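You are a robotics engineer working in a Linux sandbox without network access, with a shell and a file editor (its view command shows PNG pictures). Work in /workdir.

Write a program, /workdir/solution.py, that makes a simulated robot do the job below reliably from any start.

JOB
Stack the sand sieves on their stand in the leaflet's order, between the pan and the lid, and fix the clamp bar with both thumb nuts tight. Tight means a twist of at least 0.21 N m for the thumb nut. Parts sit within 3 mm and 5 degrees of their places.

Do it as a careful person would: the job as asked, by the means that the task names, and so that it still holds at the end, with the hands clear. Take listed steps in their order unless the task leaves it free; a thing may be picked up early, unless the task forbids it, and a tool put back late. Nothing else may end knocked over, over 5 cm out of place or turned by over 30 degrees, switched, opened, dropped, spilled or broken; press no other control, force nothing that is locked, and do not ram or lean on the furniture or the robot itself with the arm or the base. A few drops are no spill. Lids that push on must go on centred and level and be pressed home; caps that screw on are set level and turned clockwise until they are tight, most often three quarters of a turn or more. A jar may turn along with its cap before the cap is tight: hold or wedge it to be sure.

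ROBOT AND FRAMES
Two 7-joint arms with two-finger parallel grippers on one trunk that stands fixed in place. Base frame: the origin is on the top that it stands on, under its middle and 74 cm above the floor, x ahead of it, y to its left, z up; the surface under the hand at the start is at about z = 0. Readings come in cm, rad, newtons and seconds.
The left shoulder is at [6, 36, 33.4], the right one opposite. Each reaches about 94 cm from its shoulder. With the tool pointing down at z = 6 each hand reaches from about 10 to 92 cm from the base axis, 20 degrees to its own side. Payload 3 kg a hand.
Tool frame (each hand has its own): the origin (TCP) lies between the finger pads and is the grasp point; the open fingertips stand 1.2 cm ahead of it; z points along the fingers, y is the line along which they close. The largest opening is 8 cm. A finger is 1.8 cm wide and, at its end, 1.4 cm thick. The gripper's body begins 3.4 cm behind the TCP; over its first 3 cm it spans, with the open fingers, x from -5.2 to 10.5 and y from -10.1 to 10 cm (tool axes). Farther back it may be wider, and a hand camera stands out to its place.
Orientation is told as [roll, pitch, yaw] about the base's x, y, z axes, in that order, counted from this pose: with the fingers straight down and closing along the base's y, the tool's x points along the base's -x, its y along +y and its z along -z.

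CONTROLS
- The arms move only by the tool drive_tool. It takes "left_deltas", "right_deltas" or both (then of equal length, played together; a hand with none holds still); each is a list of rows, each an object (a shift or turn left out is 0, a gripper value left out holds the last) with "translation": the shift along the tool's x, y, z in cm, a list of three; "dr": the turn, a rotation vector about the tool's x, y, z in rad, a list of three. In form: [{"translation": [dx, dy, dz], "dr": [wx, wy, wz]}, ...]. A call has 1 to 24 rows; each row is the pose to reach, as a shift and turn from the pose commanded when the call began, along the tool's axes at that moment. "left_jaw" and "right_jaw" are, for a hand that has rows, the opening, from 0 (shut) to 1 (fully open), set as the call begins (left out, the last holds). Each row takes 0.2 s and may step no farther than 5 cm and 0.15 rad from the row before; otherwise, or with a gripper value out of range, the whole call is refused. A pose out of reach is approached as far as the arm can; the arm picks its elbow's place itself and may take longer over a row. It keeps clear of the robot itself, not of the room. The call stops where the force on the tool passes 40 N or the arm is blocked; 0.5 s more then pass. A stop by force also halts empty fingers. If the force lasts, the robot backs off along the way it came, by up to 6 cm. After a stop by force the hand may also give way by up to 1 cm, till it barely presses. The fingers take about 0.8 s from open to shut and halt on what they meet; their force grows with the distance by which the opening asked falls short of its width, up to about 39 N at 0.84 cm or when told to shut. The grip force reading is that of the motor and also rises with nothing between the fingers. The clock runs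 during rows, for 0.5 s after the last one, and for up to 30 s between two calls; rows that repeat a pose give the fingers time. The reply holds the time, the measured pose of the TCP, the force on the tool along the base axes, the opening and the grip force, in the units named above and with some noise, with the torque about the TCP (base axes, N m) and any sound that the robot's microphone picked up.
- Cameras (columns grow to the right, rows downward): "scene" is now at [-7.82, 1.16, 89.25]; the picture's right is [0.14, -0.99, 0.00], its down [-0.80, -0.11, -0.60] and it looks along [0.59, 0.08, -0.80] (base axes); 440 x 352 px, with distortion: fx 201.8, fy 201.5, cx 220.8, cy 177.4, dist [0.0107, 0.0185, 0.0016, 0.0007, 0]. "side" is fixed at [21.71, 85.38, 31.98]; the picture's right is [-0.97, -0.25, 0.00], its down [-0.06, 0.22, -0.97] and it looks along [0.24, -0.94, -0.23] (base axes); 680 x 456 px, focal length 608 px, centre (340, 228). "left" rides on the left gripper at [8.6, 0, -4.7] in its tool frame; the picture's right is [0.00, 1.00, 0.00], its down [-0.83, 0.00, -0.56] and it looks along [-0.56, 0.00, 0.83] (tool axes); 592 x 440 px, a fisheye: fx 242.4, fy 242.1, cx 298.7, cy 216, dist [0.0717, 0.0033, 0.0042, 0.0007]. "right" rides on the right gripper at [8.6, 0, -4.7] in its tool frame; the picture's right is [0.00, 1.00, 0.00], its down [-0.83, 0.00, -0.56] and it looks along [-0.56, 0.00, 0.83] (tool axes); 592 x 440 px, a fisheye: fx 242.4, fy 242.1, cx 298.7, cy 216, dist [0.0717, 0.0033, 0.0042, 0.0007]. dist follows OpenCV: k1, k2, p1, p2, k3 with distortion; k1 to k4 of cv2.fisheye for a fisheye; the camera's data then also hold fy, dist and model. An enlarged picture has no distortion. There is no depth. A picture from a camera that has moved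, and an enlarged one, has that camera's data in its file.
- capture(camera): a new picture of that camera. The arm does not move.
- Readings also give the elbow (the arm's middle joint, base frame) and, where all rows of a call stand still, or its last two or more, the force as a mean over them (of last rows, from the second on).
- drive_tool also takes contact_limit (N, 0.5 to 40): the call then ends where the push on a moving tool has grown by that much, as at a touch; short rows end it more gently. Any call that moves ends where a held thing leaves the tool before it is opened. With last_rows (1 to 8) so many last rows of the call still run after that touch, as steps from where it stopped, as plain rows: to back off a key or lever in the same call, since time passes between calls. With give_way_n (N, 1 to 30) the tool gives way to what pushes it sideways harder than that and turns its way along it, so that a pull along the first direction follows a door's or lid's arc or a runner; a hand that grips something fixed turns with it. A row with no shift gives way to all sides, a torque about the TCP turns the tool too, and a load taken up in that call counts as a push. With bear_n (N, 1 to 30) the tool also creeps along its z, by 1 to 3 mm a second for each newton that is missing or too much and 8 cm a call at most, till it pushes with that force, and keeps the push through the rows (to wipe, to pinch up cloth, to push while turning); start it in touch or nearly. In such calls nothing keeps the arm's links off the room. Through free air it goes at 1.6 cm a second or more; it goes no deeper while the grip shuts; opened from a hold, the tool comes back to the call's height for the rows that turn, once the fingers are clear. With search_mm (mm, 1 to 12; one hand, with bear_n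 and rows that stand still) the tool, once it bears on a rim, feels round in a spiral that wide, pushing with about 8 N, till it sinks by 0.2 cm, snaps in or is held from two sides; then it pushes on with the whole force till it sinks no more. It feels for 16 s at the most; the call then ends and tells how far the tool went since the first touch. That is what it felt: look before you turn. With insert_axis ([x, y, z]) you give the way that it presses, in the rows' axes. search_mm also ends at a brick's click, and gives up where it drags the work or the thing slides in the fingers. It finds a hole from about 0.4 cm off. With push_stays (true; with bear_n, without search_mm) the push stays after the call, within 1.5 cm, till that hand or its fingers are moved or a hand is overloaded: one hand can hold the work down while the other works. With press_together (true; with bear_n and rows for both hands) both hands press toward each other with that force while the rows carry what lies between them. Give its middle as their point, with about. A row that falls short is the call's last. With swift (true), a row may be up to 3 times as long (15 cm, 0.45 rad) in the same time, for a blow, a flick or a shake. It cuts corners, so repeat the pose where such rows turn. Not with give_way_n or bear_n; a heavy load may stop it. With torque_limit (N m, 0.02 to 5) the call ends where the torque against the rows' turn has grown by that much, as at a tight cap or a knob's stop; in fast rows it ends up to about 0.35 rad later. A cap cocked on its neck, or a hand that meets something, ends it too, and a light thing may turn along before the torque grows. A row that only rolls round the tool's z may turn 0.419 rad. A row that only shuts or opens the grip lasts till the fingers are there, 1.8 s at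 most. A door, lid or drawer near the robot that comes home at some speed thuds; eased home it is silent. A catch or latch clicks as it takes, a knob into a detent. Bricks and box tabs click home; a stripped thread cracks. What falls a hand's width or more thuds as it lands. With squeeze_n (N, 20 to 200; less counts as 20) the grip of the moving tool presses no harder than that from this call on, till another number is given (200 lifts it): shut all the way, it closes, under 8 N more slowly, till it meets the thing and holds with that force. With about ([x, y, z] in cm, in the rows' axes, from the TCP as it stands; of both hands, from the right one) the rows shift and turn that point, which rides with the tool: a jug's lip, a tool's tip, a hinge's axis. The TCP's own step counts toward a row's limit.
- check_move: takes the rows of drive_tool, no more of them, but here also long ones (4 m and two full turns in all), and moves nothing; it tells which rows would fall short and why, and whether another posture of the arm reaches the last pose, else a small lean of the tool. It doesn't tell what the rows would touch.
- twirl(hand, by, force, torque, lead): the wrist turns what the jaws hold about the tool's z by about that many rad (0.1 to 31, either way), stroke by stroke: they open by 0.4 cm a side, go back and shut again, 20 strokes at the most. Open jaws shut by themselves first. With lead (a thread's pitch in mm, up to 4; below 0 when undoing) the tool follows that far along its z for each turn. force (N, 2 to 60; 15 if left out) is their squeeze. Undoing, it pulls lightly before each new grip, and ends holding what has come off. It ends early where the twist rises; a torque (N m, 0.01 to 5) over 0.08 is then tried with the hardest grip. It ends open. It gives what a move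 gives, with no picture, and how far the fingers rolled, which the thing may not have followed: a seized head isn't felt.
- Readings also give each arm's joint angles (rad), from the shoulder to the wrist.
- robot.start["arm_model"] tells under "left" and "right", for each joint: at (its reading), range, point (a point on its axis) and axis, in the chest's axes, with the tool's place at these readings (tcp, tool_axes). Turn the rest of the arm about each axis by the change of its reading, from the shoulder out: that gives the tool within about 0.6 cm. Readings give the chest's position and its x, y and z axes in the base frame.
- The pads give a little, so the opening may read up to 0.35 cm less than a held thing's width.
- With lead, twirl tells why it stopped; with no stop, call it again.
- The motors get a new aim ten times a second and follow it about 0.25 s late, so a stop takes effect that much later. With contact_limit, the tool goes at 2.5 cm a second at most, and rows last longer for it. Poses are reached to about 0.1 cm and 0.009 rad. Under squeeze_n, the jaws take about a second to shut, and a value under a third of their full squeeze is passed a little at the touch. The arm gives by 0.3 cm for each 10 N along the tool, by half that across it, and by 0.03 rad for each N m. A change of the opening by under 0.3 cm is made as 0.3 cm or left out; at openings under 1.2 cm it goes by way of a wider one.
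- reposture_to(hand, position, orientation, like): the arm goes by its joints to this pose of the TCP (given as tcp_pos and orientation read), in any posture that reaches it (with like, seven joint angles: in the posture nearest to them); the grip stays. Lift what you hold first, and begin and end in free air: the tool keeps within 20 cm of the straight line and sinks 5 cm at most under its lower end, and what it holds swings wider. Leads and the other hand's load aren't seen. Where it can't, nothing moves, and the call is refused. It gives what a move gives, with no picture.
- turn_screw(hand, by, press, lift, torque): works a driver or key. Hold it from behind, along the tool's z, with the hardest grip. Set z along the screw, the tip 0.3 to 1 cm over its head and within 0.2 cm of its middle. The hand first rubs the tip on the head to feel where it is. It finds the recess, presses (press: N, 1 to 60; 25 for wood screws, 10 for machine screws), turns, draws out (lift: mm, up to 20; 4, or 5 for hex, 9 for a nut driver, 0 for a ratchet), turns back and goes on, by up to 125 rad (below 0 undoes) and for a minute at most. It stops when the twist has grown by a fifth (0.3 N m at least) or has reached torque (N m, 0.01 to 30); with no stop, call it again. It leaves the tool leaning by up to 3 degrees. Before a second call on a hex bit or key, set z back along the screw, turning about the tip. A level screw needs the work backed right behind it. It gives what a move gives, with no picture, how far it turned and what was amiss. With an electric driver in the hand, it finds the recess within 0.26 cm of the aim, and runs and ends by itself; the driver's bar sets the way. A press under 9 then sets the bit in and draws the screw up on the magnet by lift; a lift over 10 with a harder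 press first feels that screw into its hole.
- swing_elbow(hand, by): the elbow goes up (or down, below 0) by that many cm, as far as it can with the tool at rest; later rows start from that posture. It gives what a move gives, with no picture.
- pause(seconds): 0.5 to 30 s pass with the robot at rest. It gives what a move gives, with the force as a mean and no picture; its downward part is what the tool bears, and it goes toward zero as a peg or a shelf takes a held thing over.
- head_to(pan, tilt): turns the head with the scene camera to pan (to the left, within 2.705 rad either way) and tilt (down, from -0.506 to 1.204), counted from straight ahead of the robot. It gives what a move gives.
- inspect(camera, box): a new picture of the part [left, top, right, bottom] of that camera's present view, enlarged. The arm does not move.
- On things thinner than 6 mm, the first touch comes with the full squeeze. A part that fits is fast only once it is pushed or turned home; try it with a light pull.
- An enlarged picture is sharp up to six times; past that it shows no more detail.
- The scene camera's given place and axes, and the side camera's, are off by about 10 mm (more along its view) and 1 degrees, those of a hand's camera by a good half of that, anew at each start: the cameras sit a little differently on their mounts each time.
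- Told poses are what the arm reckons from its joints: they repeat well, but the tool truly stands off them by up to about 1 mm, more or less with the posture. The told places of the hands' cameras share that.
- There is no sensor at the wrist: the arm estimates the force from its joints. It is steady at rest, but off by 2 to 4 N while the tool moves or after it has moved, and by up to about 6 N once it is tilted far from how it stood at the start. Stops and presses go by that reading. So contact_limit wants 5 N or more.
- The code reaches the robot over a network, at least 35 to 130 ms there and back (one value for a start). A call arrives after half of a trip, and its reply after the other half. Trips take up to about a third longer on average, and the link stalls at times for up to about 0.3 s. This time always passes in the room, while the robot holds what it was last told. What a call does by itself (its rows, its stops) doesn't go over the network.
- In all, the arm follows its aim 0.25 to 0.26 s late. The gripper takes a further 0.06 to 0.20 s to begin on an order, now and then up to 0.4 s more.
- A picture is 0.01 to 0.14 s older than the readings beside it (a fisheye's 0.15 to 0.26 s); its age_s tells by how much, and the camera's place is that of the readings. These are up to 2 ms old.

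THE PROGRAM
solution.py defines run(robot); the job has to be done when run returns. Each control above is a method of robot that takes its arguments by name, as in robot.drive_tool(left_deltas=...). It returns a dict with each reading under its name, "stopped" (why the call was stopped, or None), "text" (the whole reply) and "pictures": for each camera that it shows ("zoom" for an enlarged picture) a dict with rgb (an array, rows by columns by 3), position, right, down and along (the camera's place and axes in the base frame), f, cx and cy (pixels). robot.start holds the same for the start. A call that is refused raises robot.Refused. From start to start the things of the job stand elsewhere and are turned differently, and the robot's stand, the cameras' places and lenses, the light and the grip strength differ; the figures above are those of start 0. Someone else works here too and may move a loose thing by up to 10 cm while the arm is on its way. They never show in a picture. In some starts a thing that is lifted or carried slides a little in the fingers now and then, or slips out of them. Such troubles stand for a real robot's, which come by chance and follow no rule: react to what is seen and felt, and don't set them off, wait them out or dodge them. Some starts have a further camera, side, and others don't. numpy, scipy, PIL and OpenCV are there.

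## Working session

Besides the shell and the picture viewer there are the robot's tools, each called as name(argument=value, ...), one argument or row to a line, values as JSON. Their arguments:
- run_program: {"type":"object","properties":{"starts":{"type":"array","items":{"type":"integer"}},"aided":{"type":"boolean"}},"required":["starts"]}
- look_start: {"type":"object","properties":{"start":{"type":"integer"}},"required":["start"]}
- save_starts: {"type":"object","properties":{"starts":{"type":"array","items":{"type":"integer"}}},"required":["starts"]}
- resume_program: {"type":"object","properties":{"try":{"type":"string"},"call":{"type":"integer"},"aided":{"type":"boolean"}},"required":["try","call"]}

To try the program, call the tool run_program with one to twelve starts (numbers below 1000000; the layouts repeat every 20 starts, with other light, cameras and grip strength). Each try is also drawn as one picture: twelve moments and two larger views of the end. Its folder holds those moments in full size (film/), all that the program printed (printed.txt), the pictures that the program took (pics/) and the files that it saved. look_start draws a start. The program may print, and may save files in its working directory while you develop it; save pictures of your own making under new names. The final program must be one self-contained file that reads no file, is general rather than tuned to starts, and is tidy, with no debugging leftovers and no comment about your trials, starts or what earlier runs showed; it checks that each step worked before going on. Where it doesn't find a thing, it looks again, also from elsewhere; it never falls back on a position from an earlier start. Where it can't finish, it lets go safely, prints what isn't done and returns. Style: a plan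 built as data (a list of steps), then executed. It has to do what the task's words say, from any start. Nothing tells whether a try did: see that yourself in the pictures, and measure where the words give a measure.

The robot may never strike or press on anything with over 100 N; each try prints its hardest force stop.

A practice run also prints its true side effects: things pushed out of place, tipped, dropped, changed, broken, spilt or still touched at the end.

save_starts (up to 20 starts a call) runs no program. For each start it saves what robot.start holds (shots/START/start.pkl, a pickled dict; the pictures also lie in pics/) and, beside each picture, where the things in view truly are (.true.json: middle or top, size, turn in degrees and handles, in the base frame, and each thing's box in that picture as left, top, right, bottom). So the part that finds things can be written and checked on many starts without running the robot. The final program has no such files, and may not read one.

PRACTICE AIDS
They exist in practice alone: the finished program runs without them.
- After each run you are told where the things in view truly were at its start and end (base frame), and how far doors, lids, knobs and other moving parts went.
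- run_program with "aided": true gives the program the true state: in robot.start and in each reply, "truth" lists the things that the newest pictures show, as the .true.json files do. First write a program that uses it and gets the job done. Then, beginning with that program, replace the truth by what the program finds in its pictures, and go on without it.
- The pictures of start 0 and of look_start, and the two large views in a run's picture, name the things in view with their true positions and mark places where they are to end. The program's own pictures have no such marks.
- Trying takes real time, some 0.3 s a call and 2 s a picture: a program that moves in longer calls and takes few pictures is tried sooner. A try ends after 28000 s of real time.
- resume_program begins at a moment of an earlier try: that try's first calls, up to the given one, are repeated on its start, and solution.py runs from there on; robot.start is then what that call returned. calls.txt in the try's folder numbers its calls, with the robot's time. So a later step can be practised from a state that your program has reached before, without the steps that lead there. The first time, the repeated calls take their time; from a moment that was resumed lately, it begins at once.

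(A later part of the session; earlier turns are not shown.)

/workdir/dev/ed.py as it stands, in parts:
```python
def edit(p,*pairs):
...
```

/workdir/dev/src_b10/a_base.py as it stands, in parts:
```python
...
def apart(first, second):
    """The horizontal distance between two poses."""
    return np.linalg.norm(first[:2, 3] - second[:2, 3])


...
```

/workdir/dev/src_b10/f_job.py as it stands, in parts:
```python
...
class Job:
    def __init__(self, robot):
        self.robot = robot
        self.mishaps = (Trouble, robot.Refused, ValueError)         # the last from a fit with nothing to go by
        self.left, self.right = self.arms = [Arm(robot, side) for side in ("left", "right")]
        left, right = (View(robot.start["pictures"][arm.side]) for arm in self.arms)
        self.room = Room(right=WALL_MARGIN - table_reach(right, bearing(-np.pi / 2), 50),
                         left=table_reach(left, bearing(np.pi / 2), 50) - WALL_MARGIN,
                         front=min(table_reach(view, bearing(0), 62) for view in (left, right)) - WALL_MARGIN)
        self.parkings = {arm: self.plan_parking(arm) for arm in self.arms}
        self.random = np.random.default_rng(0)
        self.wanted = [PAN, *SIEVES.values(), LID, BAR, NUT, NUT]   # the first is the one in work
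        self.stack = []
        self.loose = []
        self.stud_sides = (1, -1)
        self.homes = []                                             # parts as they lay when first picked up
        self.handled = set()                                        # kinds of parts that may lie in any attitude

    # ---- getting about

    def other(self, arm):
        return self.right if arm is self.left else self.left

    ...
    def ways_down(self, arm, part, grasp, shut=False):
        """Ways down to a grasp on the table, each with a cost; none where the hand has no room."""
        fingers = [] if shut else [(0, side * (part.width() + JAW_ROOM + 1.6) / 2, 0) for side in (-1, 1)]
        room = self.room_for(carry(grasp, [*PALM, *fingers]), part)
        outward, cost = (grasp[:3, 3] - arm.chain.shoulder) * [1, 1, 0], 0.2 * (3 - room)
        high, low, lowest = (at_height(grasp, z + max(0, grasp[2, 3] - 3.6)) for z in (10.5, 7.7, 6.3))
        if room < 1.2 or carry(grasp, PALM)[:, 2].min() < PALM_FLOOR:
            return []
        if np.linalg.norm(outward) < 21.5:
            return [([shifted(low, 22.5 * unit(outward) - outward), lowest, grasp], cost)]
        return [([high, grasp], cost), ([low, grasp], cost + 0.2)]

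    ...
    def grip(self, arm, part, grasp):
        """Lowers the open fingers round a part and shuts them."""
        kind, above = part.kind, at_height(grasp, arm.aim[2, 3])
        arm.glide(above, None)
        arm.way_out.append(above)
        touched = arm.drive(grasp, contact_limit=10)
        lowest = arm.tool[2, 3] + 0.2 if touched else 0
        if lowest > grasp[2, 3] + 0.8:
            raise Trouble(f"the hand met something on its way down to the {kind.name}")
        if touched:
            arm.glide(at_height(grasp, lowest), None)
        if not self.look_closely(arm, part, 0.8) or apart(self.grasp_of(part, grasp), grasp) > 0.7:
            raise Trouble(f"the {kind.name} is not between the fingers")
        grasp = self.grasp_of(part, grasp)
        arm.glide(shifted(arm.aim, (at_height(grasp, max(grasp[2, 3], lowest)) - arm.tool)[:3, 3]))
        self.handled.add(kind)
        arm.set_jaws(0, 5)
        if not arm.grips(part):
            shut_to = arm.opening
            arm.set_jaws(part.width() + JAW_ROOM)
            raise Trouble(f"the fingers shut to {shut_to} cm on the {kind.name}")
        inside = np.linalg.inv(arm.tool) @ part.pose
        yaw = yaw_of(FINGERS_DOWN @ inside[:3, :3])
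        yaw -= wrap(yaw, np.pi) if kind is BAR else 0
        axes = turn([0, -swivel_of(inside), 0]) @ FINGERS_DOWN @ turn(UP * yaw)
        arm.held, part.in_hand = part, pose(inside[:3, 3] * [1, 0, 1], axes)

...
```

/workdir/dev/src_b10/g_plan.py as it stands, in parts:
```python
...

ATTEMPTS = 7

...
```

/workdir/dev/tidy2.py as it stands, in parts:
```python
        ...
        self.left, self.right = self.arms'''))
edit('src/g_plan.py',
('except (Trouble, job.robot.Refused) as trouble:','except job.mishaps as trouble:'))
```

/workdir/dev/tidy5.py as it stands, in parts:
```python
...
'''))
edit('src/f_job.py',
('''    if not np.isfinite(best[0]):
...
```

```bash
cd /workdir && cat src/e_arm.py
```

```text
# ---------------------------------------------------------------- the arms


class Arm:
    """An arm with its hand camera. aim is the pose last commanded, tool the one last read."""

    def __init__(self, robot, side):
        start = robot.start
        self.robot, self.side, self.sign = robot, side, 1 if side == "left" else -1
        self.chain = Chain(start["arm_model"][side], pose(start["chest position"], np.array(start["chest axes"]).T))
        self.read(start)
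        self.aim, self.first_tool, self.lens = self.tool, self.tool, View(start["pictures"][side])
        self.mount = np.zeros(6)
        self.held = None
        self.way_out = []
        self.parked = self.at_rest = False

    def read(self, reply):
        def reading(name):
            return np.array(reply[f"{self.side}_{name}"])

        axes = Rotation.from_euler("xyz", reading("orientation")).as_matrix() @ FINGERS_DOWN
        self.tool, self.joints = pose(reading("tcp_pos"), axes), reading("joint angles")
        self.opening = float(reading("opening"))
        return reply

    def rows_to(self, target, step=3.0):
        shift, twist = carry(np.linalg.inv(self.aim), target[:3, 3]), turn_between(self.aim, target)
        count = int(np.clip(np.ceil(max(np.linalg.norm(shift) / step, np.linalg.norm(twist) / 0.12)), 1, 24))
        rows = [{"translation": (shift * k / count).tolist(), "dr": (twist * k / count).tolist()}
                for k in range(1, count + 1)]
        return {f"{self.side}_deltas": rows}

    def can_drive(self, target):
        return "fall short" not in self.robot.check_move(**self.rows_to(target))["text"]

    def drive(self, target, step=3.0, **options):
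        """Moves the tool straight to the target. Tells why it stopped early, if it did."""
        reply = self.read(self.robot.drive_tool(**self.rows_to(target, step), **options))
        self.parked = self.at_rest = False
        if "out of reach" in reply["text"] and np.linalg.norm((self.tool - target)[:3, 3]) > 0.3:
            self.aim = self.tool
            raise Trouble(f"the {self.side} arm fell short of {target[:3, 3].round(1)}")
        self.aim = self.tool if reply["stopped"] else target
        return reply["stopped"]

    def glide(self, target, limit=10):
        """Moves the tool straight to the target, where nothing should be in the way."""
        stopped = self.drive(target, **({"contact_limit": limit} if limit else {}))
        if stopped:
            raise Trouble(f"the {self.side} hand stopped at {self.tool[:3, 3].round(1)}: {stopped}")

    def wait(self, seconds=0.5):
        self.read(self.robot.pause(seconds=seconds))
        self.at_rest = True

    def set_jaws(self, width, rows=4):
        still = [{"translation": [0, 0, 0]}] * rows
        self.read(self.robot.drive_tool(**{f"{self.side}_deltas": still, f"{self.side}_jaw": min(width / 8, 1.0)}))

    def grips(self, part):
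        return abs(self.opening - part.width() + 0.1) < 0.45

    def holds_squarely(self):
        """Whether the held part is upright and gripped in its middle, as for setting it on the stand."""
        part = self.held
        return not part.tumbled and abs(swivel_of(part.in_hand)) < 0.2 and abs(part.in_hand[0, 3]) < BAR_END_GRIP / 2

    def press(self, force, roll=0.0, **options):
        """Bears down with that force, and rolls the tool clockwise as far as asked or as the wrist allows."""
        roll = min(roll, max(0.0, self.chain.roll_room(self.joints) - 0.15))
        rows = [{"dr": [0, 0, angle]} for angle in np.linspace(0, roll, 4 + int(roll / 0.3))[1:]]
        self.read(self.robot.drive_tool(**{f"{self.side}_deltas": rows}, bear_n=force, **options))
        self.aim, self.at_rest = self.tool, False

    def twirl(self, angle, torque):
        """Screws what is between the jaws; tells whether the twist rose to that torque."""
        reply = self.read(self.robot.twirl(hand=self.side, by=float(np.clip(angle, -30, 30)), torque=torque,
                                           lead=float(np.copysign(10 * THREAD_PITCH, angle))))
        self.aim, self.at_rest = self.tool, False
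        return "rose to the torque" in (reply["stopped"] or "")

    def swing(self, joints, target=None, halvings=3):
        """Goes by the joints to a posture, in halves where the tool's path bows or the whole move is refused."""
        path = self.chain.tool(np.linspace(self.joints, joints, 9))[:, :3, 3]
        bow = np.linalg.norm(path - np.linspace(path[0], path[-1], 9), axis=1).max()
        target = self.chain.tool(joints) if target is None else target
        orientation = Rotation.from_matrix(target[:3, :3] @ FINGERS_DOWN).as_euler("xyz")
        reply = None
        if bow < 12 and path[:, 2].min() > path[[0, -1], 2].min() - 3:
            with suppress(self.robot.Refused):
                reply = self.read(self.robot.reposture_to(hand=self.side, position=target[:3, 3].tolist(),
                                                          orientation=orientation.tolist(), like=joints.tolist()))
        if reply is None and not halvings:
            raise NoRoute(f"the {self.side} arm can't go by its joints to {target[:3, 3].round(1)}")
        if reply is None:
            self.swing((self.joints + joints) / 2, None, halvings - 1)
            return self.swing(joints, target, halvings - 1)
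        self.parked = self.at_rest = False
        self.aim = self.tool if reply["stopped"] else target
        if reply["stopped"]:
            raise Trouble(f"the {self.side} arm stopped at {self.tool[:3, 3].round(1)}: {reply['stopped']}")
        if np.abs(self.joints - joints).max() > 1:
            raise NoRoute(f"the {self.side} arm came to {target[:3, 3].round(1)} in another posture")

    def load(self):
        """Spheres in the tool's frame that fill the part that is held."""
        return np.add(self.held.kind.spheres(), [self.held.in_hand[0, 3], 0, 0, 0]) if self.held else ()

    def posts(self):
        """The fingers, as upright cylinders that hide what is behind them."""
        tips = carry(self.tool, [[0, side * (self.opening / 2 + 0.9), 1.2] for side in (-1, 1)])
        return [(x, y, 1.2, z, z + 5) for x, y, z in tips]

    def look(self, middle=None, radius=None):
        """The camera's whole view, or an enlarged one of level circles round one or more points."""
        if not self.at_rest:
            self.wait()
        if middle is None:
            return View(self.robot.capture(camera=self.side)["pictures"][self.side], self.mount)
        outline = np.vstack([circle(radius, z, count=16)[:, :3] + point
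                             for z in (-0.5, 0.5) for point in np.atleast_2d(middle)])
        pixels = self.lens.remount(self.mount).project(carry(self.first_tool @ np.linalg.inv(self.tool), outline))
        corner = np.clip(pixels.min(0), 0, self.lens.size - 40)
        box = [*corner, *np.clip(pixels.max(0), corner + 40, self.lens.size)]
        reply = self.robot.inspect(camera=self.side, box=[int(value) for value in box])
        return View(reply["pictures"]["zoom"], self.mount)


def calibrate(sightings):
    """The camera's mount that makes views of the stand agree, the stand's pose and the share of edges that match.

    For each pose of the hand, sightings holds a list of (view, edges, the stand's pose as that view alone shows it).
    """
    def like(group):
        return [other for other in sightings if abs(wrap(yaw_of(other[0][2]) - yaw_of(group[0][2]))) < 0.1]

    sightings = max(map(like, sightings), key=len, default=[])
    if len(sightings) < 4:
        return None, None, 0
    first = at_height(sightings[0][0][2], 0)
    numbers, views, models, alone = zip(*[(number, *seen) for number, group in enumerate(sightings) for seen in group])

    def stand_at(values):
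        return nudged(first, [*values[6:9], 0, 0, values[9]])

    def places(values):
        """The stand as each view should show it, given that the hand stands a little off its told poses."""
        for view in views:
            view.remount(values[:6])
        return [shifted(stand_at(values), values[10:].reshape(-1, 3)[number]) for number in numbers]

    def traces_at(poses):
        return [EdgeTrace(view, edges, place, GREY, 0.08, hiding(rod_posts(place)) if edges is STAND_EDGES else None)
                for view, edges, place in zip(views, models, poses)]

    def misses(values):
        return np.concatenate([trace.misses(place) / trace.scale for trace, place in zip(traces, places(values))])

    spread = np.array([0.8] * 3 + [0.02] * 3 + [3, 3, 0.03, 0.1] + [0.03] * 3 * len(sightings))
    values, traces = np.zeros(len(spread)), traces_at(alone)
    for tolerance in (0.6, 0.1, 0.03):
        values = settle(misses, values, spread, tolerance)
    traces = traces_at(places(values))
    values = settle(misses, values, spread, 0.03)
    shares = [trace.agreement(place) for trace, place, edges in zip(traces, places(values), models)
              if edges is STAND_EDGES]
    return values[:6], stand_at(values), min(shares)
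```

```bash
cd /workdir && cat dev/ed.py && python3 - <<'EOF'
import sys; sys.path.insert(0,'dev')
from ed import edit
edit('src/f_job.py',
("""        self.handled = set()                                        # kinds of parts that may lie in any attitude
""","""        self.handled = set()                                        # kinds of parts that may lie in any attitude
        self.blocked = []                                           # grasps on the way to which a hand met something
"""),
("""        outward, cost = (grasp[:3, 3] - arm.chain.shoulder) * [1, 1, 0], 0.2 * (3 - room)
""","""        outward, cost = (grasp[:3, 3] - arm.chain.shoulder) * [1, 1, 0], 0.2 * (3 - room)
        cost += sum(5 * (grasp[:3, 1] @ other[:3, 1]) ** 6 for other in self.blocked if apart(grasp, other) < 1.5)
"""),
("""        if lowest > grasp[2, 3] + 0.8:
            raise""","""        if lowest > grasp[2, 3] + 0.8:
            self.blocked.append(grasp)
            raise"""))
edit('src/g_plan.py',("ATTEMPTS = 7","ATTEMPTS = 8"))
EOF
awk 'length>120' src/*.py; dev/build.sh; cat src/a_base.py src/b_kit.py
```

```text
def edit(p,*pairs):
    s=open(p).read()
    for a,b in pairs:
        if isinstance(a,tuple):
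            i=s.index(a[0]); k=s.index(a[1],i); s=s[:i]+b+s[k:]; continue
        assert s.count(a)==1,(p,a,s.count(a))
        s=s.replace(a,b)
    open(p,'w').write(s)
1930 solution.py
"""Stacks the sand sieves in the leaflet's order and clamps them with the bar and both thumb nuts.

Lengths are in cm, angles in rad and forces in N. Poses are 4 x 4 matrices in the base frame.
A part's own frame has its origin in the middle of its top, with z up.
"""
from contextlib import suppress
from dataclasses import dataclass, replace
from itertools import product

import cv2
import numpy as np
from scipy.spatial.transform import Rotation

# ---------------------------------------------------------------- poses

UP = np.array([0.0, 0.0, 1.0])
FINGERS_DOWN = np.diag([-1.0, 1.0, -1.0])


class Trouble(Exception):
    """A step did not work out; the text tells what was seen or felt."""


class NoRoute(Trouble):
    """An arm can't get to where it is wanted."""


def unit(vector):
    return np.asarray(vector, float) / np.linalg.norm(vector)


def wrap(angle, period=2 * np.pi):
    return (angle + period / 2) % period - period / 2


def turn(rotation_vector):
    return cv2.Rodrigues(np.asarray(rotation_vector, float))[0]


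def turn_between(first, second):
    """The rotation vector from one pose to another, in the first one's axes."""
    return Rotation.from_matrix(first[:3, :3].T @ second[:3, :3]).as_rotvec()


def pose(position=(0, 0, 0), axes=np.eye(3)):
    matrix = np.eye(4)
    matrix[:3, :3], matrix[:3, 3] = axes, position
    return matrix


def level(position, yaw=0.0):
    return pose(position, turn(UP * yaw))


def downward(position, heading, lean=0.0):
    """The tool pointing down, with its camera standing out towards the heading; a lean raises the camera."""
    return pose(position, turn(UP * (heading + np.pi)) @ FINGERS_DOWN @ turn([0, lean, 0]))


def swivel_of(in_hand):
    """The lean of the tool at which a part between its pads is upright."""
    return np.arctan2(in_hand[0, 2], -in_hand[2, 2])


def shifted(matrix, shift):
    return pose(matrix[:3, 3] + shift, matrix[:3, :3])


def at_height(matrix, z):
    return shifted(matrix, UP * (z - matrix[2, 3]))


def overturned(matrix, thickness):
    """The pose of a thing turned upside down in the same place."""
    return matrix @ pose(-UP * thickness, FINGERS_DOWN)


def carry(matrix, points):
    return np.asarray(points, float) @ matrix[:3, :3].T + matrix[:3, 3]


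def yaw_of(matrix):
    return np.arctan2(matrix[1, 0], matrix[0, 0])


def tilt_of(matrix):
    return np.arccos(np.clip(matrix[2, 2], -1, 1))


def apart(first, second):
    """The horizontal distance between two poses."""
    return np.linalg.norm(first[:2, 3] - second[:2, 3])


def bearing(angle):
    return np.array([np.cos(angle), np.sin(angle), 0.0])


# ---------------------------------------------------------------- the kit

ROD_OFFSET, ROD_RADIUS, STUD_TOP = 6.0, 0.7, 19.2
STAND_TOP = 2.0
STAND_BORDER = [(x, y, 0) for x in np.linspace(-6.5, 6.5, 6) for y in (-3.2, 3.2)]     # 2 cm within its foot's edge
BAR_THICKNESS, BAR_END_GRIP = 1.0, 4.8
THREAD_PITCH = 0.125
LEAFLET_HALF, LEAFLET_TOP, LEAFLET_LEAN = 21.0, 26.5, np.radians(30)
LEAFLET_SIEVE_CELLS = [(5, 23.0), (15, 23.0), (-15, 14.2), (-5, 14.2), (5, 14.2)]
LABEL_HALF_ANGLE = 0.47
HUES = {"red": 0, "yellow": 48, "green": 138, "blue": 224, "purple": 274}
GREY = (0.33, 0.34, 0.33)
ON_FACE, ROUND_WALL, UP_WALL = range(3)     # how an edge runs; one round a wall shows from outside only


def circle(radius, z=0.0, x=0.0, count=48, bright=1, course=ON_FACE):
    """Edge points as rows of place, outward normal, contrast and course.

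    The contrast is 1 where it is brighter within and -1 where it is darker; it lies between where that varies.
    """
    outward = np.array([bearing(a) for a in np.arange(count) * 2 * np.pi / count])
    return np.c_[outward * radius + [x, 0, z], outward, np.tile([bright, course], (count, 1))]


def tangents(edges):
    return np.where(edges[:, [7]] == UP_WALL, UP, np.cross(UP, edges[:, 3:6]))


def oblong(half_x, y_low, y_high, z=0.0, bright=1):
    long_sides = [[x, y, z, 0, side, 0, bright, ON_FACE] for x in np.linspace(-half_x, half_x, 26)[1:-1]
                  for y, side in ((y_low, -1), (y_high, 1))]
    ends = [[side * half_x, y, z, side, 0, 0, bright, ON_FACE] for y in np.linspace(y_low, y_high, 8)[1:-1]
            for side in (-1, 1)]
    return np.array(long_sides + ends, float)


def drum(radius, top, bottom, bevel=0.06):
    """The outer edges of a bevelled cylinder, as they show from close by."""
    return np.vstack([circle(radius - bevel, top, bright=0)]
                     + [circle(radius, z, bright=0, course=ROUND_WALL) for z in (top - bevel, bottom + bevel)])


def rim(outer, inner, z=0.0):
    return np.vstack([circle(outer, z), circle(inner, z, bright=-1)])


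RING = rim(3.2, 2.8, 2.68)
STAND_EDGES = np.vstack([RING, oblong(4.5, -4.6, -3.4, STAND_TOP)]
                        + [circle(0.9, 2.4, side * ROD_OFFSET, 24) for side in (-1, 1)])
STUD_EDGES = circle(0.3, count=32, bright=0)


@dataclass(eq=False)
class Kind:
    name: str
    edges: np.ndarray           # by which it is found
    fine_edges: np.ndarray      # by which it is measured
    tint: tuple                 # weights of red, green and blue under which the edges stand out
    lying_top: float            # the height of its top as it lies on a board
    rise: float                 # what it adds to the stack's height
    radius: float
    grip_width: float
    grip_depth: float           # of the TCP under the part's top
    profile: list               # the corners of its section, as radius and height, from the top down
    colour: str = None
    half_length: float = 0.0    # of the middle line of a long part

    def height(self):
        return -min(z for _, z in self.profile)

    def spheres(self):
        return [(x, 0, 0.3, max(self.radius, 1.5)) for x in {-self.half_length, 0, self.half_length}]


def cup(name, tint, lying_top, wall, rise, grip_depth, foot=(), colour=None):
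    fine_edges = np.vstack([drum(2.75, 0, -wall), circle(2.42, bright=-1)])
    profile = [(0, 0.25 - wall), (2.44, 0.25 - wall), (2.44, 0), (2.74, -0.04), (2.75, 0.02 - wall), *foot, (0, -wall)]
    return Kind(name, rim(2.72, 2.42), fine_edges, tint, lying_top, rise, 2.75, 5.5, grip_depth, profile, colour)


SIEVE_TINTS = {"blue": (-0.45, -0.05, 0.9), "green": (-0.5, 0.9, -0.1), "yellow": (0.5, 0.55, -0.75),
               "purple": (0.3, -0.65, 0.75), "red": (0.95, -0.35, -0.3)}
SPIGOT = [(2.55, -2.06), (2.41, -2.08), (2.28, -2.65), (2.13, -2.65), (2.12, -2.06)]
SIEVES = {colour: cup(f"{colour} sieve", tint, 3.5, 2.0, 2.0, 0.45, SPIGOT, colour)
          for colour, tint in SIEVE_TINTS.items()}
PAN = cup("pan", GREY, 3.3, 2.4, 2.45, 0.2)
LID = Kind("lid", np.vstack([circle(2.72, -1.88, count=72, bright=0.7), circle(0.985, -0.22, count=24, bright=-1)]),
           np.vstack([drum(2.75, -1.8, -2.2), circle(0.9, -0.03, bright=-1)]), GREY, 3.7, 2.2, 2.75, 2.0, 0.2,
           [(0, 0), (0.99, -0.18), (0.99, -1.8), (2.74, -1.9), (2.75, -2.16), (2.4, -2.17), (2.27, -2.8), (0, -2.8)])
BAR_EDGES = np.vstack([oblong(7.58, -1.18, 1.18, bright=0)]
                      + [circle(0.48, 0, side * ROD_OFFSET, 28, -1) for side in (-1, 1)])
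BAR = Kind("clamp bar", BAR_EDGES, BAR_EDGES, GREY, 2.9, 1.3, 1.2, 2.4, -0.1, [(1.2, 0), (1.2, -1.3)], half_length=6.6)
NUT = Kind("thumb nut", np.vstack([circle(1.44, count=40), circle(0.43, count=20, bright=-1)]),
           np.vstack([drum(1.44, 0, -1.03, 0.05), circle(0.43, bright=-1)]),
           (0.7, 0.3, -0.7), 2.5, 1.6, 1.45, 2.85, 0.0,
           [(0.43, 0), (1.43, 0), (1.43, -1), (0.82, -1.03), (0.82, -1.6), (0.43, -1.6)], "yellow")


@dataclass(eq=False)
class Part:
    kind: Kind
    pose: np.ndarray
    label_seen: bool = False    # then the pose's y axis passes through a sieve's labels
    tumbled: bool = False       # it does not lie upright, and is taken by its waist
    in_hand: np.ndarray = None  # its pose in the tool's frame while it is held
    views: tuple = ()           # in which it was found tumbled

    def width(self):
        return 2 * self.kind.radius if self.tumbled else self.kind.grip_width

    def waist(self):
        """The middle of its widest wall."""
        return carry(self.pose, UP * np.mean([z for r, z in self.kind.profile if r > self.kind.radius - 0.05]))

    def heights(self):
        """Those of its lowest and its highest point."""
        corners = [z * self.pose[2, 2] + side * radius * np.sin(tilt_of(self.pose))
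                   for (radius, z), side in product(self.kind.profile, (-1, 1))]
        return self.pose[2, 3] + min(corners), self.pose[2, 3] + max(corners)

    def lowest(self):
        return self.heights()[0]

    def outline(self):
        """Points along its middle line; the part lies within its radius of them."""
        return carry(self.pose, [[x, 0, 0] for x in np.linspace(-1, 1, 9) * self.kind.half_length])

    def distance_to(self, point):
        """The horizontal distance from its middle line to a point."""
        return np.linalg.norm((self.outline() - point)[:, :2], axis=1).min()
```

run_program(
  starts=[65,66,67,68,69,70,71,72,73,74,75,76],
)

```text
start 65: the program ran to its end; ended at 1189 s after 602 calls; force stops 0; side effects: none; picture: runs/044_start65/film.png
truly, at the start (base frame, cm): sieve stand middle [31.1, -5.0, 9.6], turned -78.0 degrees; sieve pan middle [30.5, -29.0, 2.1], turned -85.0 degrees; blue sieve middle [41.2, 14.6, 2.2], turned 45.0 degrees; green sieve middle [27.3, 29.9, 2.2], turned 41.0 degrees; yellow sieve middle [39.9, 33.1, 2.2], turned 19.0 degrees; purple sieve middle [31.8, 14.8, 2.2], turned 13.0 degrees; red sieve middle [35.7, 22.7, 2.2], turned -80.0 degrees; sieve lid middle [30.4, -41.2, 2.3], turned -10.0 degrees; clamp bar middle [44.9, -33.7, 2.3], turned -85.0 degrees; thumb nut middle [37.9, -29.8, 1.7], turned -85.0 degrees; thumb nut middle [39.8, -40.5, 1.7], turned -156.0 degrees; sieve leaflet middle [63.1, -5.0, 13.3], turned -90.0 degrees; clamp board middle [37.0, -34.4, 1.0], turned -85.0 degrees; sieve board middle [35.7, 22.7, 0.5], turned -80.0 degrees
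truly, at the end (base frame, cm): sieve stand middle [31.1, -5.1, 9.6], turned -78.0 degrees; sieve pan middle [31.1, -5.2, 3.3], turned 128.0 degrees; blue sieve middle [31.1, -5.2, 5.2], turned -83.0 degrees; green sieve middle [31.1, -5.2, 7.2], turned -79.0 degrees; yellow sieve middle [31.1, -5.1, 9.1], turned -83.0 degrees; purple sieve middle [31.1, -5.2, 11.1], turned -78.0 degrees; red sieve middle [31.1, -5.2, 13.1], turned 102.0 degrees; sieve lid middle [31.1, -5.2, 15.2], turned -76.0 degrees; clamp bar middle [31.2, -5.1, 17.3], turned -78.0 degrees; thumb nut middle [29.8, 0.8, 18.8], turned -16.0 degrees; thumb nut middle [32.3, -11.0, 18.8], turned -124.0 degrees
Trouble in 'stack the leaflet's sieve no. 4': the left arm stopped at [36.1  6.7 23.6]: stopped (left hand): the held thing left the tool; the commanded pose is now the measured one
Trouble in 'stack the leaflet's sieve no. 4': the left arm stopped at [36.  13.1 16.6]: stopped (left hand): the held thing left the tool; the commanded pose is now the measured one
The sieves are stacked and clamped.

start 66: the program ran to its end; ended at 965 s after 521 calls; force stops 0; side effects: none; picture: runs/044_start66/film.png
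truly, at the start (base frame, cm): sieve stand middle [36.6, 1.0, 9.6], turned -63.0 degrees; sieve pan middle [28.5, -25.2, 2.1], turned -77.0 degrees; blue sieve middle [42.7, 20.5, 2.2], turned -80.0 degrees; green sieve middle [27.3, 32.5, 2.2], turned -80.0 degrees; yellow sieve middle [38.8, 34.5, 2.2], turned 95.0 degrees; purple sieve middle [29.8, 18.7, 2.2], turned -80.0 degrees; red sieve middle [35.4, 26.8, 2.2], turned -80.0 degrees; sieve lid middle [31.3, -36.9, 2.3], turned -77.0 degrees; clamp bar middle [43.5, -27.8, 2.3], turned -77.0 degrees; thumb nut middle [36.0, -25.0, 1.7], turned -77.0 degrees; thumb nut middle [38.0, -33.7, 1.7], turned -77.0 degrees; sieve leaflet middle [62.4, 12.3, 13.3], turned -91.0 degrees; clamp board middle [35.7, -29.6, 1.0], turned -77.0 degrees; sieve board middle [35.4, 26.8, 0.5], turned -80.0 degrees
truly, at the end (base frame, cm): sieve stand middle [36.6, 1.0, 9.6], turned -63.0 degrees; sieve pan middle [36.5, 1.0, 3.3], turned 133.0 degrees; blue sieve middle [36.6, 1.1, 5.2], turned -62.0 degrees; green sieve middle [36.6, 1.1, 7.2], turned 118.0 degrees; yellow sieve middle [36.6, 1.1, 9.1], turned -63.0 degrees; purple sieve middle [36.6, 1.1, 11.1], turned 117.0 degrees; red sieve middle [36.6, 1.0, 13.1], turned 117.0 degrees; sieve lid middle [36.6, 1.1, 15.2], turned -148.0 degrees; clamp bar middle [36.6, 1.0, 17.3], turned -63.0 degrees; thumb nut middle [33.8, 6.3, 18.8], turned 68.0 degrees; thumb nut middle [39.3, -4.4, 18.8], turned -18.0 degrees
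The sieves are stacked and clamped.

start 67: the program ran to its end; ended at 1003 s after 543 calls; force stops 0; side effects: none; picture: runs/044_start67/film.png
truly, at the start (base frame, cm): sieve stand middle [27.0, 10.2, 9.6], turned -76.0 degrees; sieve pan middle [31.4, -12.0, 2.1], turned -97.0 degrees; blue sieve middle [38.4, 29.9, 2.2], turned -99.0 degrees; green sieve middle [27.8, 46.2, 2.2], turned -99.0 degrees; yellow sieve middle [40.7, 44.7, 2.2], turned -99.0 degrees; purple sieve middle [25.7, 32.3, 2.2], turned -99.0 degrees; red sieve middle [33.6, 38.2, 2.2], turned -99.0 degrees; sieve lid middle [30.0, -23.9, 2.3], turned -97.0 degrees; clamp bar middle [42.6, -20.5, 2.3], turned -103.0 degrees; thumb nut middle [38.5, -14.3, 1.7], turned -97.0 degrees; thumb nut middle [37.4, -23.3, 1.7], turned -97.0 degrees; sieve leaflet middle [63.0, 9.5, 13.3], turned -90.0 degrees; sieve board middle [33.6, 38.2, 0.5], turned -99.0 degrees; clamp board middle [36.7, -18.7, 1.0], turned -97.0 degrees
truly, at the end (base frame, cm): sieve stand middle [26.9, 10.2, 9.6], turned -76.0 degrees; sieve pan middle [26.9, 10.2, 3.3], turned -41.0 degrees; blue sieve middle [26.9, 10.1, 5.2], turned -75.0 degrees; green sieve middle [26.9, 10.2, 7.2], turned -76.0 degrees; yellow sieve middle [26.9, 10.2, 9.1], turned -76.0 degrees; purple sieve middle [26.9, 10.1, 11.1], turned 104.0 degrees; red sieve middle [26.9, 10.1, 13.1], turned 100.0 degrees; sieve lid middle [26.9, 10.1, 15.2], turned 99.0 degrees; clamp bar middle [26.9, 10.2, 17.3], turned -76.0 degrees; thumb nut middle [28.4, 4.3, 18.8], turned -74.0 degrees; thumb nut middle [25.5, 16.0, 18.8], turned 55.0 degrees
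Trouble in 'stack the leaflet's sieve no. 4': the left arm fell short of [25.6 32.3  6.3]
The sieves are stacked and clamped.

start 68: the program ran to its end; ended at 1027 s after 538 calls; force stops 0; side effects: none; picture: runs/044_start68/film.png
truly, at the start (base frame, cm): sieve stand middle [30.1, 4.2, 9.6], turned 39.0 degrees; sieve pan middle [22.4, -21.6, 2.1], turned -67.0 degrees; blue sieve middle [38.2, 24.2, 2.2], turned -163.0 degrees; green sieve middle [25.3, 37.8, 2.2], turned -98.0 degrees; yellow sieve middle [38.3, 36.5, 2.2], turned -98.0 degrees; purple sieve middle [23.4, 23.9, 2.2], turned -98.0 degrees; red sieve middle [31.3, 29.9, 2.2], turned -98.0 degrees; sieve lid middle [27.0, -32.7, 2.3], turned -67.0 degrees; clamp bar middle [37.7, -21.7, 2.3], turned -67.0 degrees; thumb nut middle [29.7, -20.2, 1.7], turned -67.0 degrees; thumb nut middle [33.2, -28.5, 1.7], turned -67.0 degrees; sieve leaflet middle [58.1, 5.1, 13.3], turned -90.0 degrees; clamp board middle [30.3, -24.8, 1.0], turned -67.0 degrees; sieve board middle [31.3, 29.9, 0.5], turned -98.0 degrees
truly, at the end (base frame, cm): sieve stand middle [30.1, 4.2, 9.6], turned 39.0 degrees; sieve pan middle [30.1, 4.1, 3.3], turned 85.0 degrees; blue sieve middle [30.1, 4.2, 5.2], turned -141.0 degrees; green sieve middle [30.1, 4.2, 7.2], turned 38.0 degrees; yellow sieve middle [30.2, 4.2, 9.1], turned -141.0 degrees; purple sieve middle [30.2, 4.2, 11.1], turned -142.0 degrees; red sieve middle [30.1, 4.2, 13.1], turned 39.0 degrees; sieve lid middle [30.2, 4.2, 15.2], turned 119.0 degrees; clamp bar middle [30.1, 4.2, 17.3], turned 39.0 degrees; thumb nut middle [25.4, 0.4, 18.8], turned -81.0 degrees; thumb nut middle [34.8, 7.9, 18.8], turned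 143.0 degrees
The sieves are stacked and clamped.

start 69: the program ran to its end; ended at 1011 s after 517 calls; force stops 0; side effects: none; picture: runs/044_start69/film.png
truly, at the start (base frame, cm): sieve stand middle [37.8, -9.7, 9.6], turned -87.0 degrees; sieve pan middle [26.5, -35.7, 2.1], turned -64.0 degrees; blue sieve middle [41.6, 11.1, 2.2], turned -91.0 degrees; green sieve middle [30.4, 26.7, 2.2], turned 88.0 degrees; yellow sieve middle [42.0, 28.0, 2.2], turned 107.0 degrees; purple sieve middle [28.7, 11.9, 2.2], turned -91.0 degrees; red sieve middle [35.8, 18.7, 2.2], turned -91.0 degrees; sieve lid middle [31.8, -46.5, 2.3], turned -64.0 degrees; clamp bar middle [43.8, -35.3, 2.1], turned 89.0 degrees; thumb nut middle [33.7, -33.8, 1.7], turned -64.0 degrees; thumb nut middle [36.8, -40.6, 1.7], turned 158.0 degrees; sieve leaflet middle [62.1, -17.2, 13.3], turned -91.0 degrees; clamp board middle [34.5, -38.4, 1.0], turned -64.0 degrees; sieve board middle [35.8, 18.7, 0.5], turned -91.0 degrees
truly, at the end (base frame, cm): sieve stand middle [37.8, -9.7, 9.6], turned -87.0 degrees; sieve pan middle [37.8, -9.7, 3.3], turned 121.0 degrees; blue sieve middle [37.8, -9.7, 5.2], turned -87.0 degrees; green sieve middle [37.8, -9.7, 7.2], turned -87.0 degrees; yellow sieve middle [37.8, -9.7, 9.1], turned 93.0 degrees; purple sieve middle [37.8, -9.7, 11.1], turned -88.0 degrees; red sieve middle [37.8, -9.8, 13.1], turned -87.0 degrees; sieve lid middle [37.8, -9.8, 15.2], turned -139.0 degrees; clamp bar middle [37.9, -9.8, 17.3], turned -87.0 degrees; thumb nut middle [37.5, -3.7, 18.8], turned 154.0 degrees; thumb nut middle [38.1, -15.7, 18.8], turned -131.0 degrees
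The sieves are stacked and clamped.

start 70: the program ran to its end; ended at 1051 s after 532 calls; force stops 0; side effects: none; picture: runs/044_start70/film.png
truly, at the start (base frame, cm): sieve stand middle [24.7, 1.2, 9.6], turned 120.0 degrees; sieve pan middle [24.9, -20.7, 2.1], turned -82.0 degrees; blue sieve middle [36.3, 21.0, 2.2], turned -96.0 degrees; green sieve middle [24.9, 36.8, 2.2], turned -96.0 degrees; yellow sieve middle [37.9, 35.9, 2.2], turned -96.0 degrees; purple sieve middle [23.4, 22.9, 2.2], turned -96.0 degrees; red sieve middle [31.1, 29.1, 2.2], turned -96.0 degrees; sieve lid middle [26.7, -32.6, 2.3], turned -82.0 degrees; clamp bar middle [39.7, -24.6, 2.3], turned -82.0 degrees; thumb nut middle [33.6, -20.7, 1.7], turned -108.0 degrees; thumb nut middle [33.7, -30.0, 1.7], turned -82.0 degrees; sieve leaflet middle [57.5, -2.2, 13.3], turned -90.0 degrees; sieve board middle [31.1, 29.1, 0.5], turned -96.0 degrees; clamp board middle [31.7, -25.8, 1.0], turned -82.0 degrees
truly, at the end (base frame, cm): sieve stand middle [24.6, 1.2, 9.6], turned 120.0 degrees; sieve pan middle [24.7, 1.3, 3.3], turned -150.0 degrees; blue sieve middle [24.7, 1.3, 5.2], turned -59.0 degrees; green sieve middle [24.7, 1.2, 7.2], turned -61.0 degrees; yellow sieve middle [24.7, 1.2, 9.1], turned 120.0 degrees; purple sieve middle [24.7, 1.2, 11.1], turned 120.0 degrees; red sieve middle [24.7, 1.2, 13.1], turned -60.0 degrees; sieve lid middle [24.7, 1.1, 15.2], turned 110.0 degrees; clamp bar middle [24.6, 1.2, 17.3], turned -60.0 degrees; thumb nut middle [27.6, -4.0, 18.8], turned -103.0 degrees; thumb nut middle [21.6, 6.4, 18.8], turned -133.0 degrees
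The sieves are stacked and clamped.

start 71: the program ran to its end; ended at 1100 s after 528 calls; force stops 0; side effects: none; picture: runs/044_start71/film.png
truly, at the start (base frame, cm): sieve stand middle [32.7, -1.0, 9.6], turned -101.0 degrees; sieve pan middle [28.7, -21.1, 2.1], turned -81.0 degrees; blue sieve middle [43.1, 20.6, 2.2], turned -86.0 degrees; green sieve middle [28.2, 32.6, 2.2], turned -31.0 degrees; yellow sieve middle [43.7, 34.1, 2.2], turned 9.0 degrees; purple sieve middle [30.1, 20.1, 2.2], turned -86.0 degrees; red sieve middle [36.5, 27.6, 2.2], turned -86.0 degrees; sieve lid middle [29.8, -34.0, 2.3], turned 9.0 degrees; clamp bar middle [43.4, -25.0, 2.3], turned -81.0 degrees; thumb nut middle [36.1, -21.5, 1.7], turned -81.0 degrees; thumb nut middle [37.5, -30.4, 1.7], turned -81.0 degrees; sieve leaflet middle [62.7, -0.6, 13.3], turned -91.0 degrees; sieve board middle [36.5, 27.6, 0.5], turned -86.0 degrees; clamp board middle [35.5, -26.2, 1.0], turned -81.0 degrees
truly, at the end (base frame, cm): sieve stand middle [32.7, -1.0, 9.6], turned -102.0 degrees; sieve pan middle [32.8, -1.0, 3.3], turned 147.0 degrees; blue sieve middle [32.8, -1.0, 5.2], turned -102.0 degrees; green sieve middle [32.8, -1.0, 7.2], turned 77.0 degrees; yellow sieve middle [32.8, -1.0, 9.1], turned -103.0 degrees; purple sieve middle [32.8, -1.0, 11.1], turned 78.0 degrees; red sieve middle [32.7, -1.1, 13.1], turned -102.0 degrees; sieve lid middle [32.7, -1.1, 15.2], turned -161.0 degrees; clamp bar middle [32.7, -1.1, 17.3], turned -103.0 degrees; thumb nut middle [31.4, -6.9, 18.8], turned -87.0 degrees; thumb nut middle [34.0, 4.9, 18.8], turned 14.0 degrees
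The sieves are stacked and clamped.

start 72: the program ran to its end; ended at 1071 s after 530 calls; force stops 0; side effects: none; picture: runs/044_start72/film.png
truly, at the start (base frame, cm): sieve stand middle [33.7, 1.8, 9.6], turned -91.0 degrees; sieve pan middle [30.2, -23.0, 2.1], turned -92.0 degrees; blue sieve middle [43.0, 19.4, 2.2], turned -94.0 degrees; green sieve middle [31.1, 34.8, 2.2], turned -94.0 degrees; yellow sieve middle [46.0, 32.3, 2.2], turned -77.0 degrees; purple sieve middle [30.1, 20.9, 2.2], turned -94.0 degrees; red sieve middle [37.6, 27.3, 2.2], turned -94.0 degrees; sieve lid middle [29.7, -35.0, 2.3], turned -92.0 degrees; clamp bar middle [43.9, -29.6, 2.3], turned -92.0 degrees; thumb nut middle [37.4, -24.8, 1.7], turned -92.0 degrees; thumb nut middle [37.1, -33.8, 1.7], turned -92.0 degrees; sieve leaflet middle [63.0, -0.5, 13.3], turned -90.0 degrees; clamp board middle [36.0, -29.3, 1.0], turned -92.0 degrees; sieve board middle [37.6, 27.3, 0.5], turned -94.0 degrees
truly, at the end (base frame, cm): sieve stand middle [33.6, 1.7, 9.6], turned -92.0 degrees; sieve pan middle [33.7, 1.7, 3.3], turned 107.0 degrees; blue sieve middle [33.7, 1.7, 5.2], turned -92.0 degrees; green sieve middle [33.7, 1.7, 7.2], turned 88.0 degrees; yellow sieve middle [33.7, 1.7, 9.1], turned 87.0 degrees; purple sieve middle [33.7, 1.7, 11.1], turned 87.0 degrees; red sieve middle [33.7, 1.7, 13.1], turned -91.0 degrees; sieve lid middle [33.7, 1.6, 15.2], turned 107.0 degrees; clamp bar middle [33.6, 1.8, 17.3], turned -92.0 degrees; thumb nut middle [33.4, -4.3, 18.8], turned -95.0 degrees; thumb nut middle [33.9, 7.7, 18.8], turned 75.0 degrees
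The sieves are stacked and clamped.

start 73: the program ran to its end; ended at 1223 s after 664 calls; force stops 0; side effects: none; picture: runs/044_start73/film.png
truly, at the start (base frame, cm): sieve stand middle [25.0, -7.3, 9.6], turned -91.0 degrees; sieve pan middle [25.0, -23.8, 2.1], turned -6.0 degrees; blue sieve middle [35.7, 15.7, 2.2], turned -99.0 degrees; green sieve middle [25.2, 32.1, 2.2], turned -99.0 degrees; yellow sieve middle [38.1, 30.6, 2.2], turned -99.0 degrees; purple sieve middle [22.9, 18.3, 2.2], turned -99.0 degrees; red sieve middle [31.0, 24.1, 2.2], turned -99.0 degrees; sieve lid middle [22.7, -35.8, 2.3], turned -93.0 degrees; clamp bar middle [38.6, -29.1, 2.3], turned 103.0 degrees; thumb nut middle [31.4, -25.1, 1.7], turned -39.0 degrees; thumb nut middle [30.1, -34.7, 1.7], turned -93.0 degrees; sieve leaflet middle [56.5, -9.6, 13.3], turned -91.0 degrees; clamp board middle [29.0, -30.1, 1.0], turned -93.0 degrees; sieve board middle [31.0, 24.1, 0.5], turned -99.0 degrees
truly, at the end (base frame, cm): sieve stand middle [24.9, -7.3, 9.6], turned -93.0 degrees; sieve pan middle [24.9, -7.3, 3.3], turned -87.0 degrees; blue sieve middle [24.9, -7.3, 5.2], turned -92.0 degrees; green sieve middle [24.9, -7.3, 7.2], turned -86.0 degrees; yellow sieve middle [24.9, -7.4, 9.1], turned -93.0 degrees; purple sieve middle [24.9, -7.4, 11.1], turned -93.0 degrees; red sieve middle [24.9, -7.5, 13.1], turned -92.0 degrees; sieve lid middle [24.9, -7.4, 15.2], turned -174.0 degrees; clamp bar middle [24.9, -7.4, 17.3], turned -93.0 degrees; thumb nut middle [25.1, -1.3, 18.8], turned -143.0 degrees; thumb nut middle [24.6, -13.3, 18.8], turned -78.0 degrees
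Trouble in 'stack the leaflet's sieve no. 2': the left arm fell short of [25.1 32.1  6.3]
Trouble in 'stack the leaflet's sieve no. 2': the left arm fell short of [25.1 32.1  6.3]
Trouble in 'lay the clamp bar over the studs': the right hand stopped at [ 38.6 -29.1  10.5]: stopped in row 3 (right hand): the held thing left the tool; the commanded pose is now the measured one
The sieves are stacked and clamped.

start 74: the program ran to its end; ended at 1017 s after 516 calls; force stops 0; side effects: none; picture: runs/044_start74/film.png
truly, at the start (base frame, cm): sieve stand middle [37.4, 2.7, 9.6], turned -74.0 degrees; sieve pan middle [30.6, -17.8, 2.1], turned -101.0 degrees; blue sieve middle [43.7, 26.1, 2.2], turned -95.0 degrees; green sieve middle [32.2, 41.8, 2.2], turned -95.0 degrees; yellow sieve middle [45.1, 41.1, 2.2], turned -95.0 degrees; purple sieve middle [30.8, 27.9, 2.2], turned -95.0 degrees; red sieve middle [38.5, 34.2, 2.2], turned -95.0 degrees; sieve lid middle [28.3, -29.5, 2.3], turned -101.0 degrees; clamp bar middle [43.2, -26.4, 2.3], turned -101.0 degrees; thumb nut middle [37.2, -22.1, 1.7], turned -85.0 degrees; thumb nut middle [35.7, -29.5, 1.7], turned -101.0 degrees; sieve leaflet middle [63.0, 4.5, 13.3], turned -90.0 degrees; sieve board middle [38.5, 34.2, 0.5], turned -95.0 degrees; clamp board middle [35.4, -24.8, 1.0], turned -101.0 degrees
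truly, at the end (base frame, cm): sieve stand middle [37.3, 2.6, 9.6], turned -75.0 degrees; sieve pan middle [37.3, 2.6, 3.3], turned 132.0 degrees; blue sieve middle [37.3, 2.6, 5.2], turned -74.0 degrees; green sieve middle [37.3, 2.6, 7.2], turned -80.0 degrees; yellow sieve middle [37.3, 2.6, 9.1], turned -68.0 degrees; purple sieve middle [37.3, 2.6, 11.1], turned 113.0 degrees; red sieve middle [37.3, 2.6, 13.1], turned 110.0 degrees; sieve lid middle [37.3, 2.6, 15.2], turned 55.0 degrees; clamp bar middle [37.4, 2.6, 17.3], turned -74.0 degrees; thumb nut middle [38.9, -3.1, 18.8], turned -109.0 degrees; thumb nut middle [35.7, 8.4, 18.8], turned 120.0 degrees
The sieves are stacked and clamped.

start 75: the program ran to its end; ended at 1066 s after 532 calls; force stops 0; side effects: none; picture: runs/044_start75/film.png
truly, at the start (base frame, cm): sieve stand middle [32.8, -2.6, 9.6], turned -97.0 degrees; sieve pan middle [30.0, -21.6, 2.1], turned -99.0 degrees; blue sieve middle [42.1, 15.8, 2.2], turned -98.0 degrees; green sieve middle [31.1, 31.9, 2.2], turned -98.0 degrees; yellow sieve middle [44.1, 30.7, 2.2], turned -98.0 degrees; purple sieve middle [29.3, 18.1, 2.2], turned -98.0 degrees; red sieve middle [37.1, 24.1, 2.2], turned -98.0 degrees; sieve lid middle [26.7, -33.4, 2.3], turned -109.0 degrees; clamp bar middle [42.8, -29.8, 2.3], turned -99.0 degrees; thumb nut middle [37.0, -24.2, 1.7], turned -99.0 degrees; thumb nut middle [35.5, -33.1, 1.7], turned -99.0 degrees; sieve board middle [37.1, 24.1, 0.5], turned -98.0 degrees; sieve leaflet middle [61.9, 2.6, 13.3], turned -90.0 degrees; clamp board middle [34.9, -28.5, 1.0], turned -99.0 degrees
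truly, at the end (base frame, cm): sieve stand middle [32.7, -2.7, 9.6], turned -98.0 degrees; sieve pan middle [32.7, -2.8, 3.3], turned 115.0 degrees; blue sieve middle [32.7, -2.7, 5.2], turned -97.0 degrees; green sieve middle [32.7, -2.7, 7.2], turned 82.0 degrees; yellow sieve middle [32.7, -2.6, 9.1], turned -99.0 degrees; purple sieve middle [32.7, -2.6, 11.1], turned 82.0 degrees; red sieve middle [32.7, -2.6, 13.1], turned -98.0 degrees; sieve lid middle [32.7, -2.7, 15.2], turned 45.0 degrees; clamp bar middle [32.7, -2.7, 17.3], turned -98.0 degrees; thumb nut middle [31.8, -8.6, 18.8], turned -99.0 degrees; thumb nut middle [33.5, 3.3, 18.8], turned 138.0 degrees
The sieves are stacked and clamped.

start 76: the program ran to its end; ended at 1024 s after 538 calls; force stops 0; side effects: none; picture: runs/044_start76/film.png
truly, at the start (base frame, cm): sieve stand middle [35.5, -6.5, 9.6], turned -81.0 degrees; sieve pan middle [32.6, -26.4, 2.1], turned -96.0 degrees; blue sieve middle [43.5, 16.8, 2.2], turned -81.0 degrees; green sieve middle [28.3, 29.1, 2.2], turned -81.0 degrees; yellow sieve middle [41.1, 31.7, 2.2], turned -81.0 degrees; purple sieve middle [30.6, 15.3, 2.2], turned -81.0 degrees; red sieve middle [36.4, 23.3, 2.2], turned -81.0 degrees; sieve lid middle [31.5, -38.4, 2.3], turned -96.0 degrees; clamp bar middle [46.0, -33.7, 2.3], turned -96.0 degrees; thumb nut middle [41.8, -27.0, 1.7], turned -46.0 degrees; thumb nut middle [38.9, -37.6, 1.7], turned -96.0 degrees; clamp board middle [38.0, -33.0, 1.0], turned -96.0 degrees; sieve leaflet middle [63.0, -5.5, 13.3], turned -90.0 degrees; sieve board middle [36.4, 23.3, 0.5], turned -81.0 degrees
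truly, at the end (base frame, cm): sieve stand middle [35.5, -6.6, 9.6], turned -82.0 degrees; sieve pan middle [35.5, -6.6, 3.3], turned 174.0 degrees; blue sieve middle [35.4, -6.6, 5.2], turned -81.0 degrees; green sieve middle [35.5, -6.6, 7.2], turned 99.0 degrees; yellow sieve middle [35.5, -6.6, 9.1], turned 97.0 degrees; purple sieve middle [35.4, -6.6, 11.1], turned -81.0 degrees; red sieve middle [35.5, -6.6, 13.1], turned 98.0 degrees; sieve lid middle [35.5, -6.6, 15.2], turned 134.0 degrees; clamp bar middle [35.5, -6.6, 17.3], turned -82.0 degrees; thumb nut middle [36.3, -12.6, 18.8], turned -52.0 degrees; thumb nut middle [34.7, -0.7, 18.8], turned 28.0 degrees
Trouble in 'stack the leaflet's sieve no. 5': the red sieve is not between the fingers
The sieves are stacked and clamped.
```

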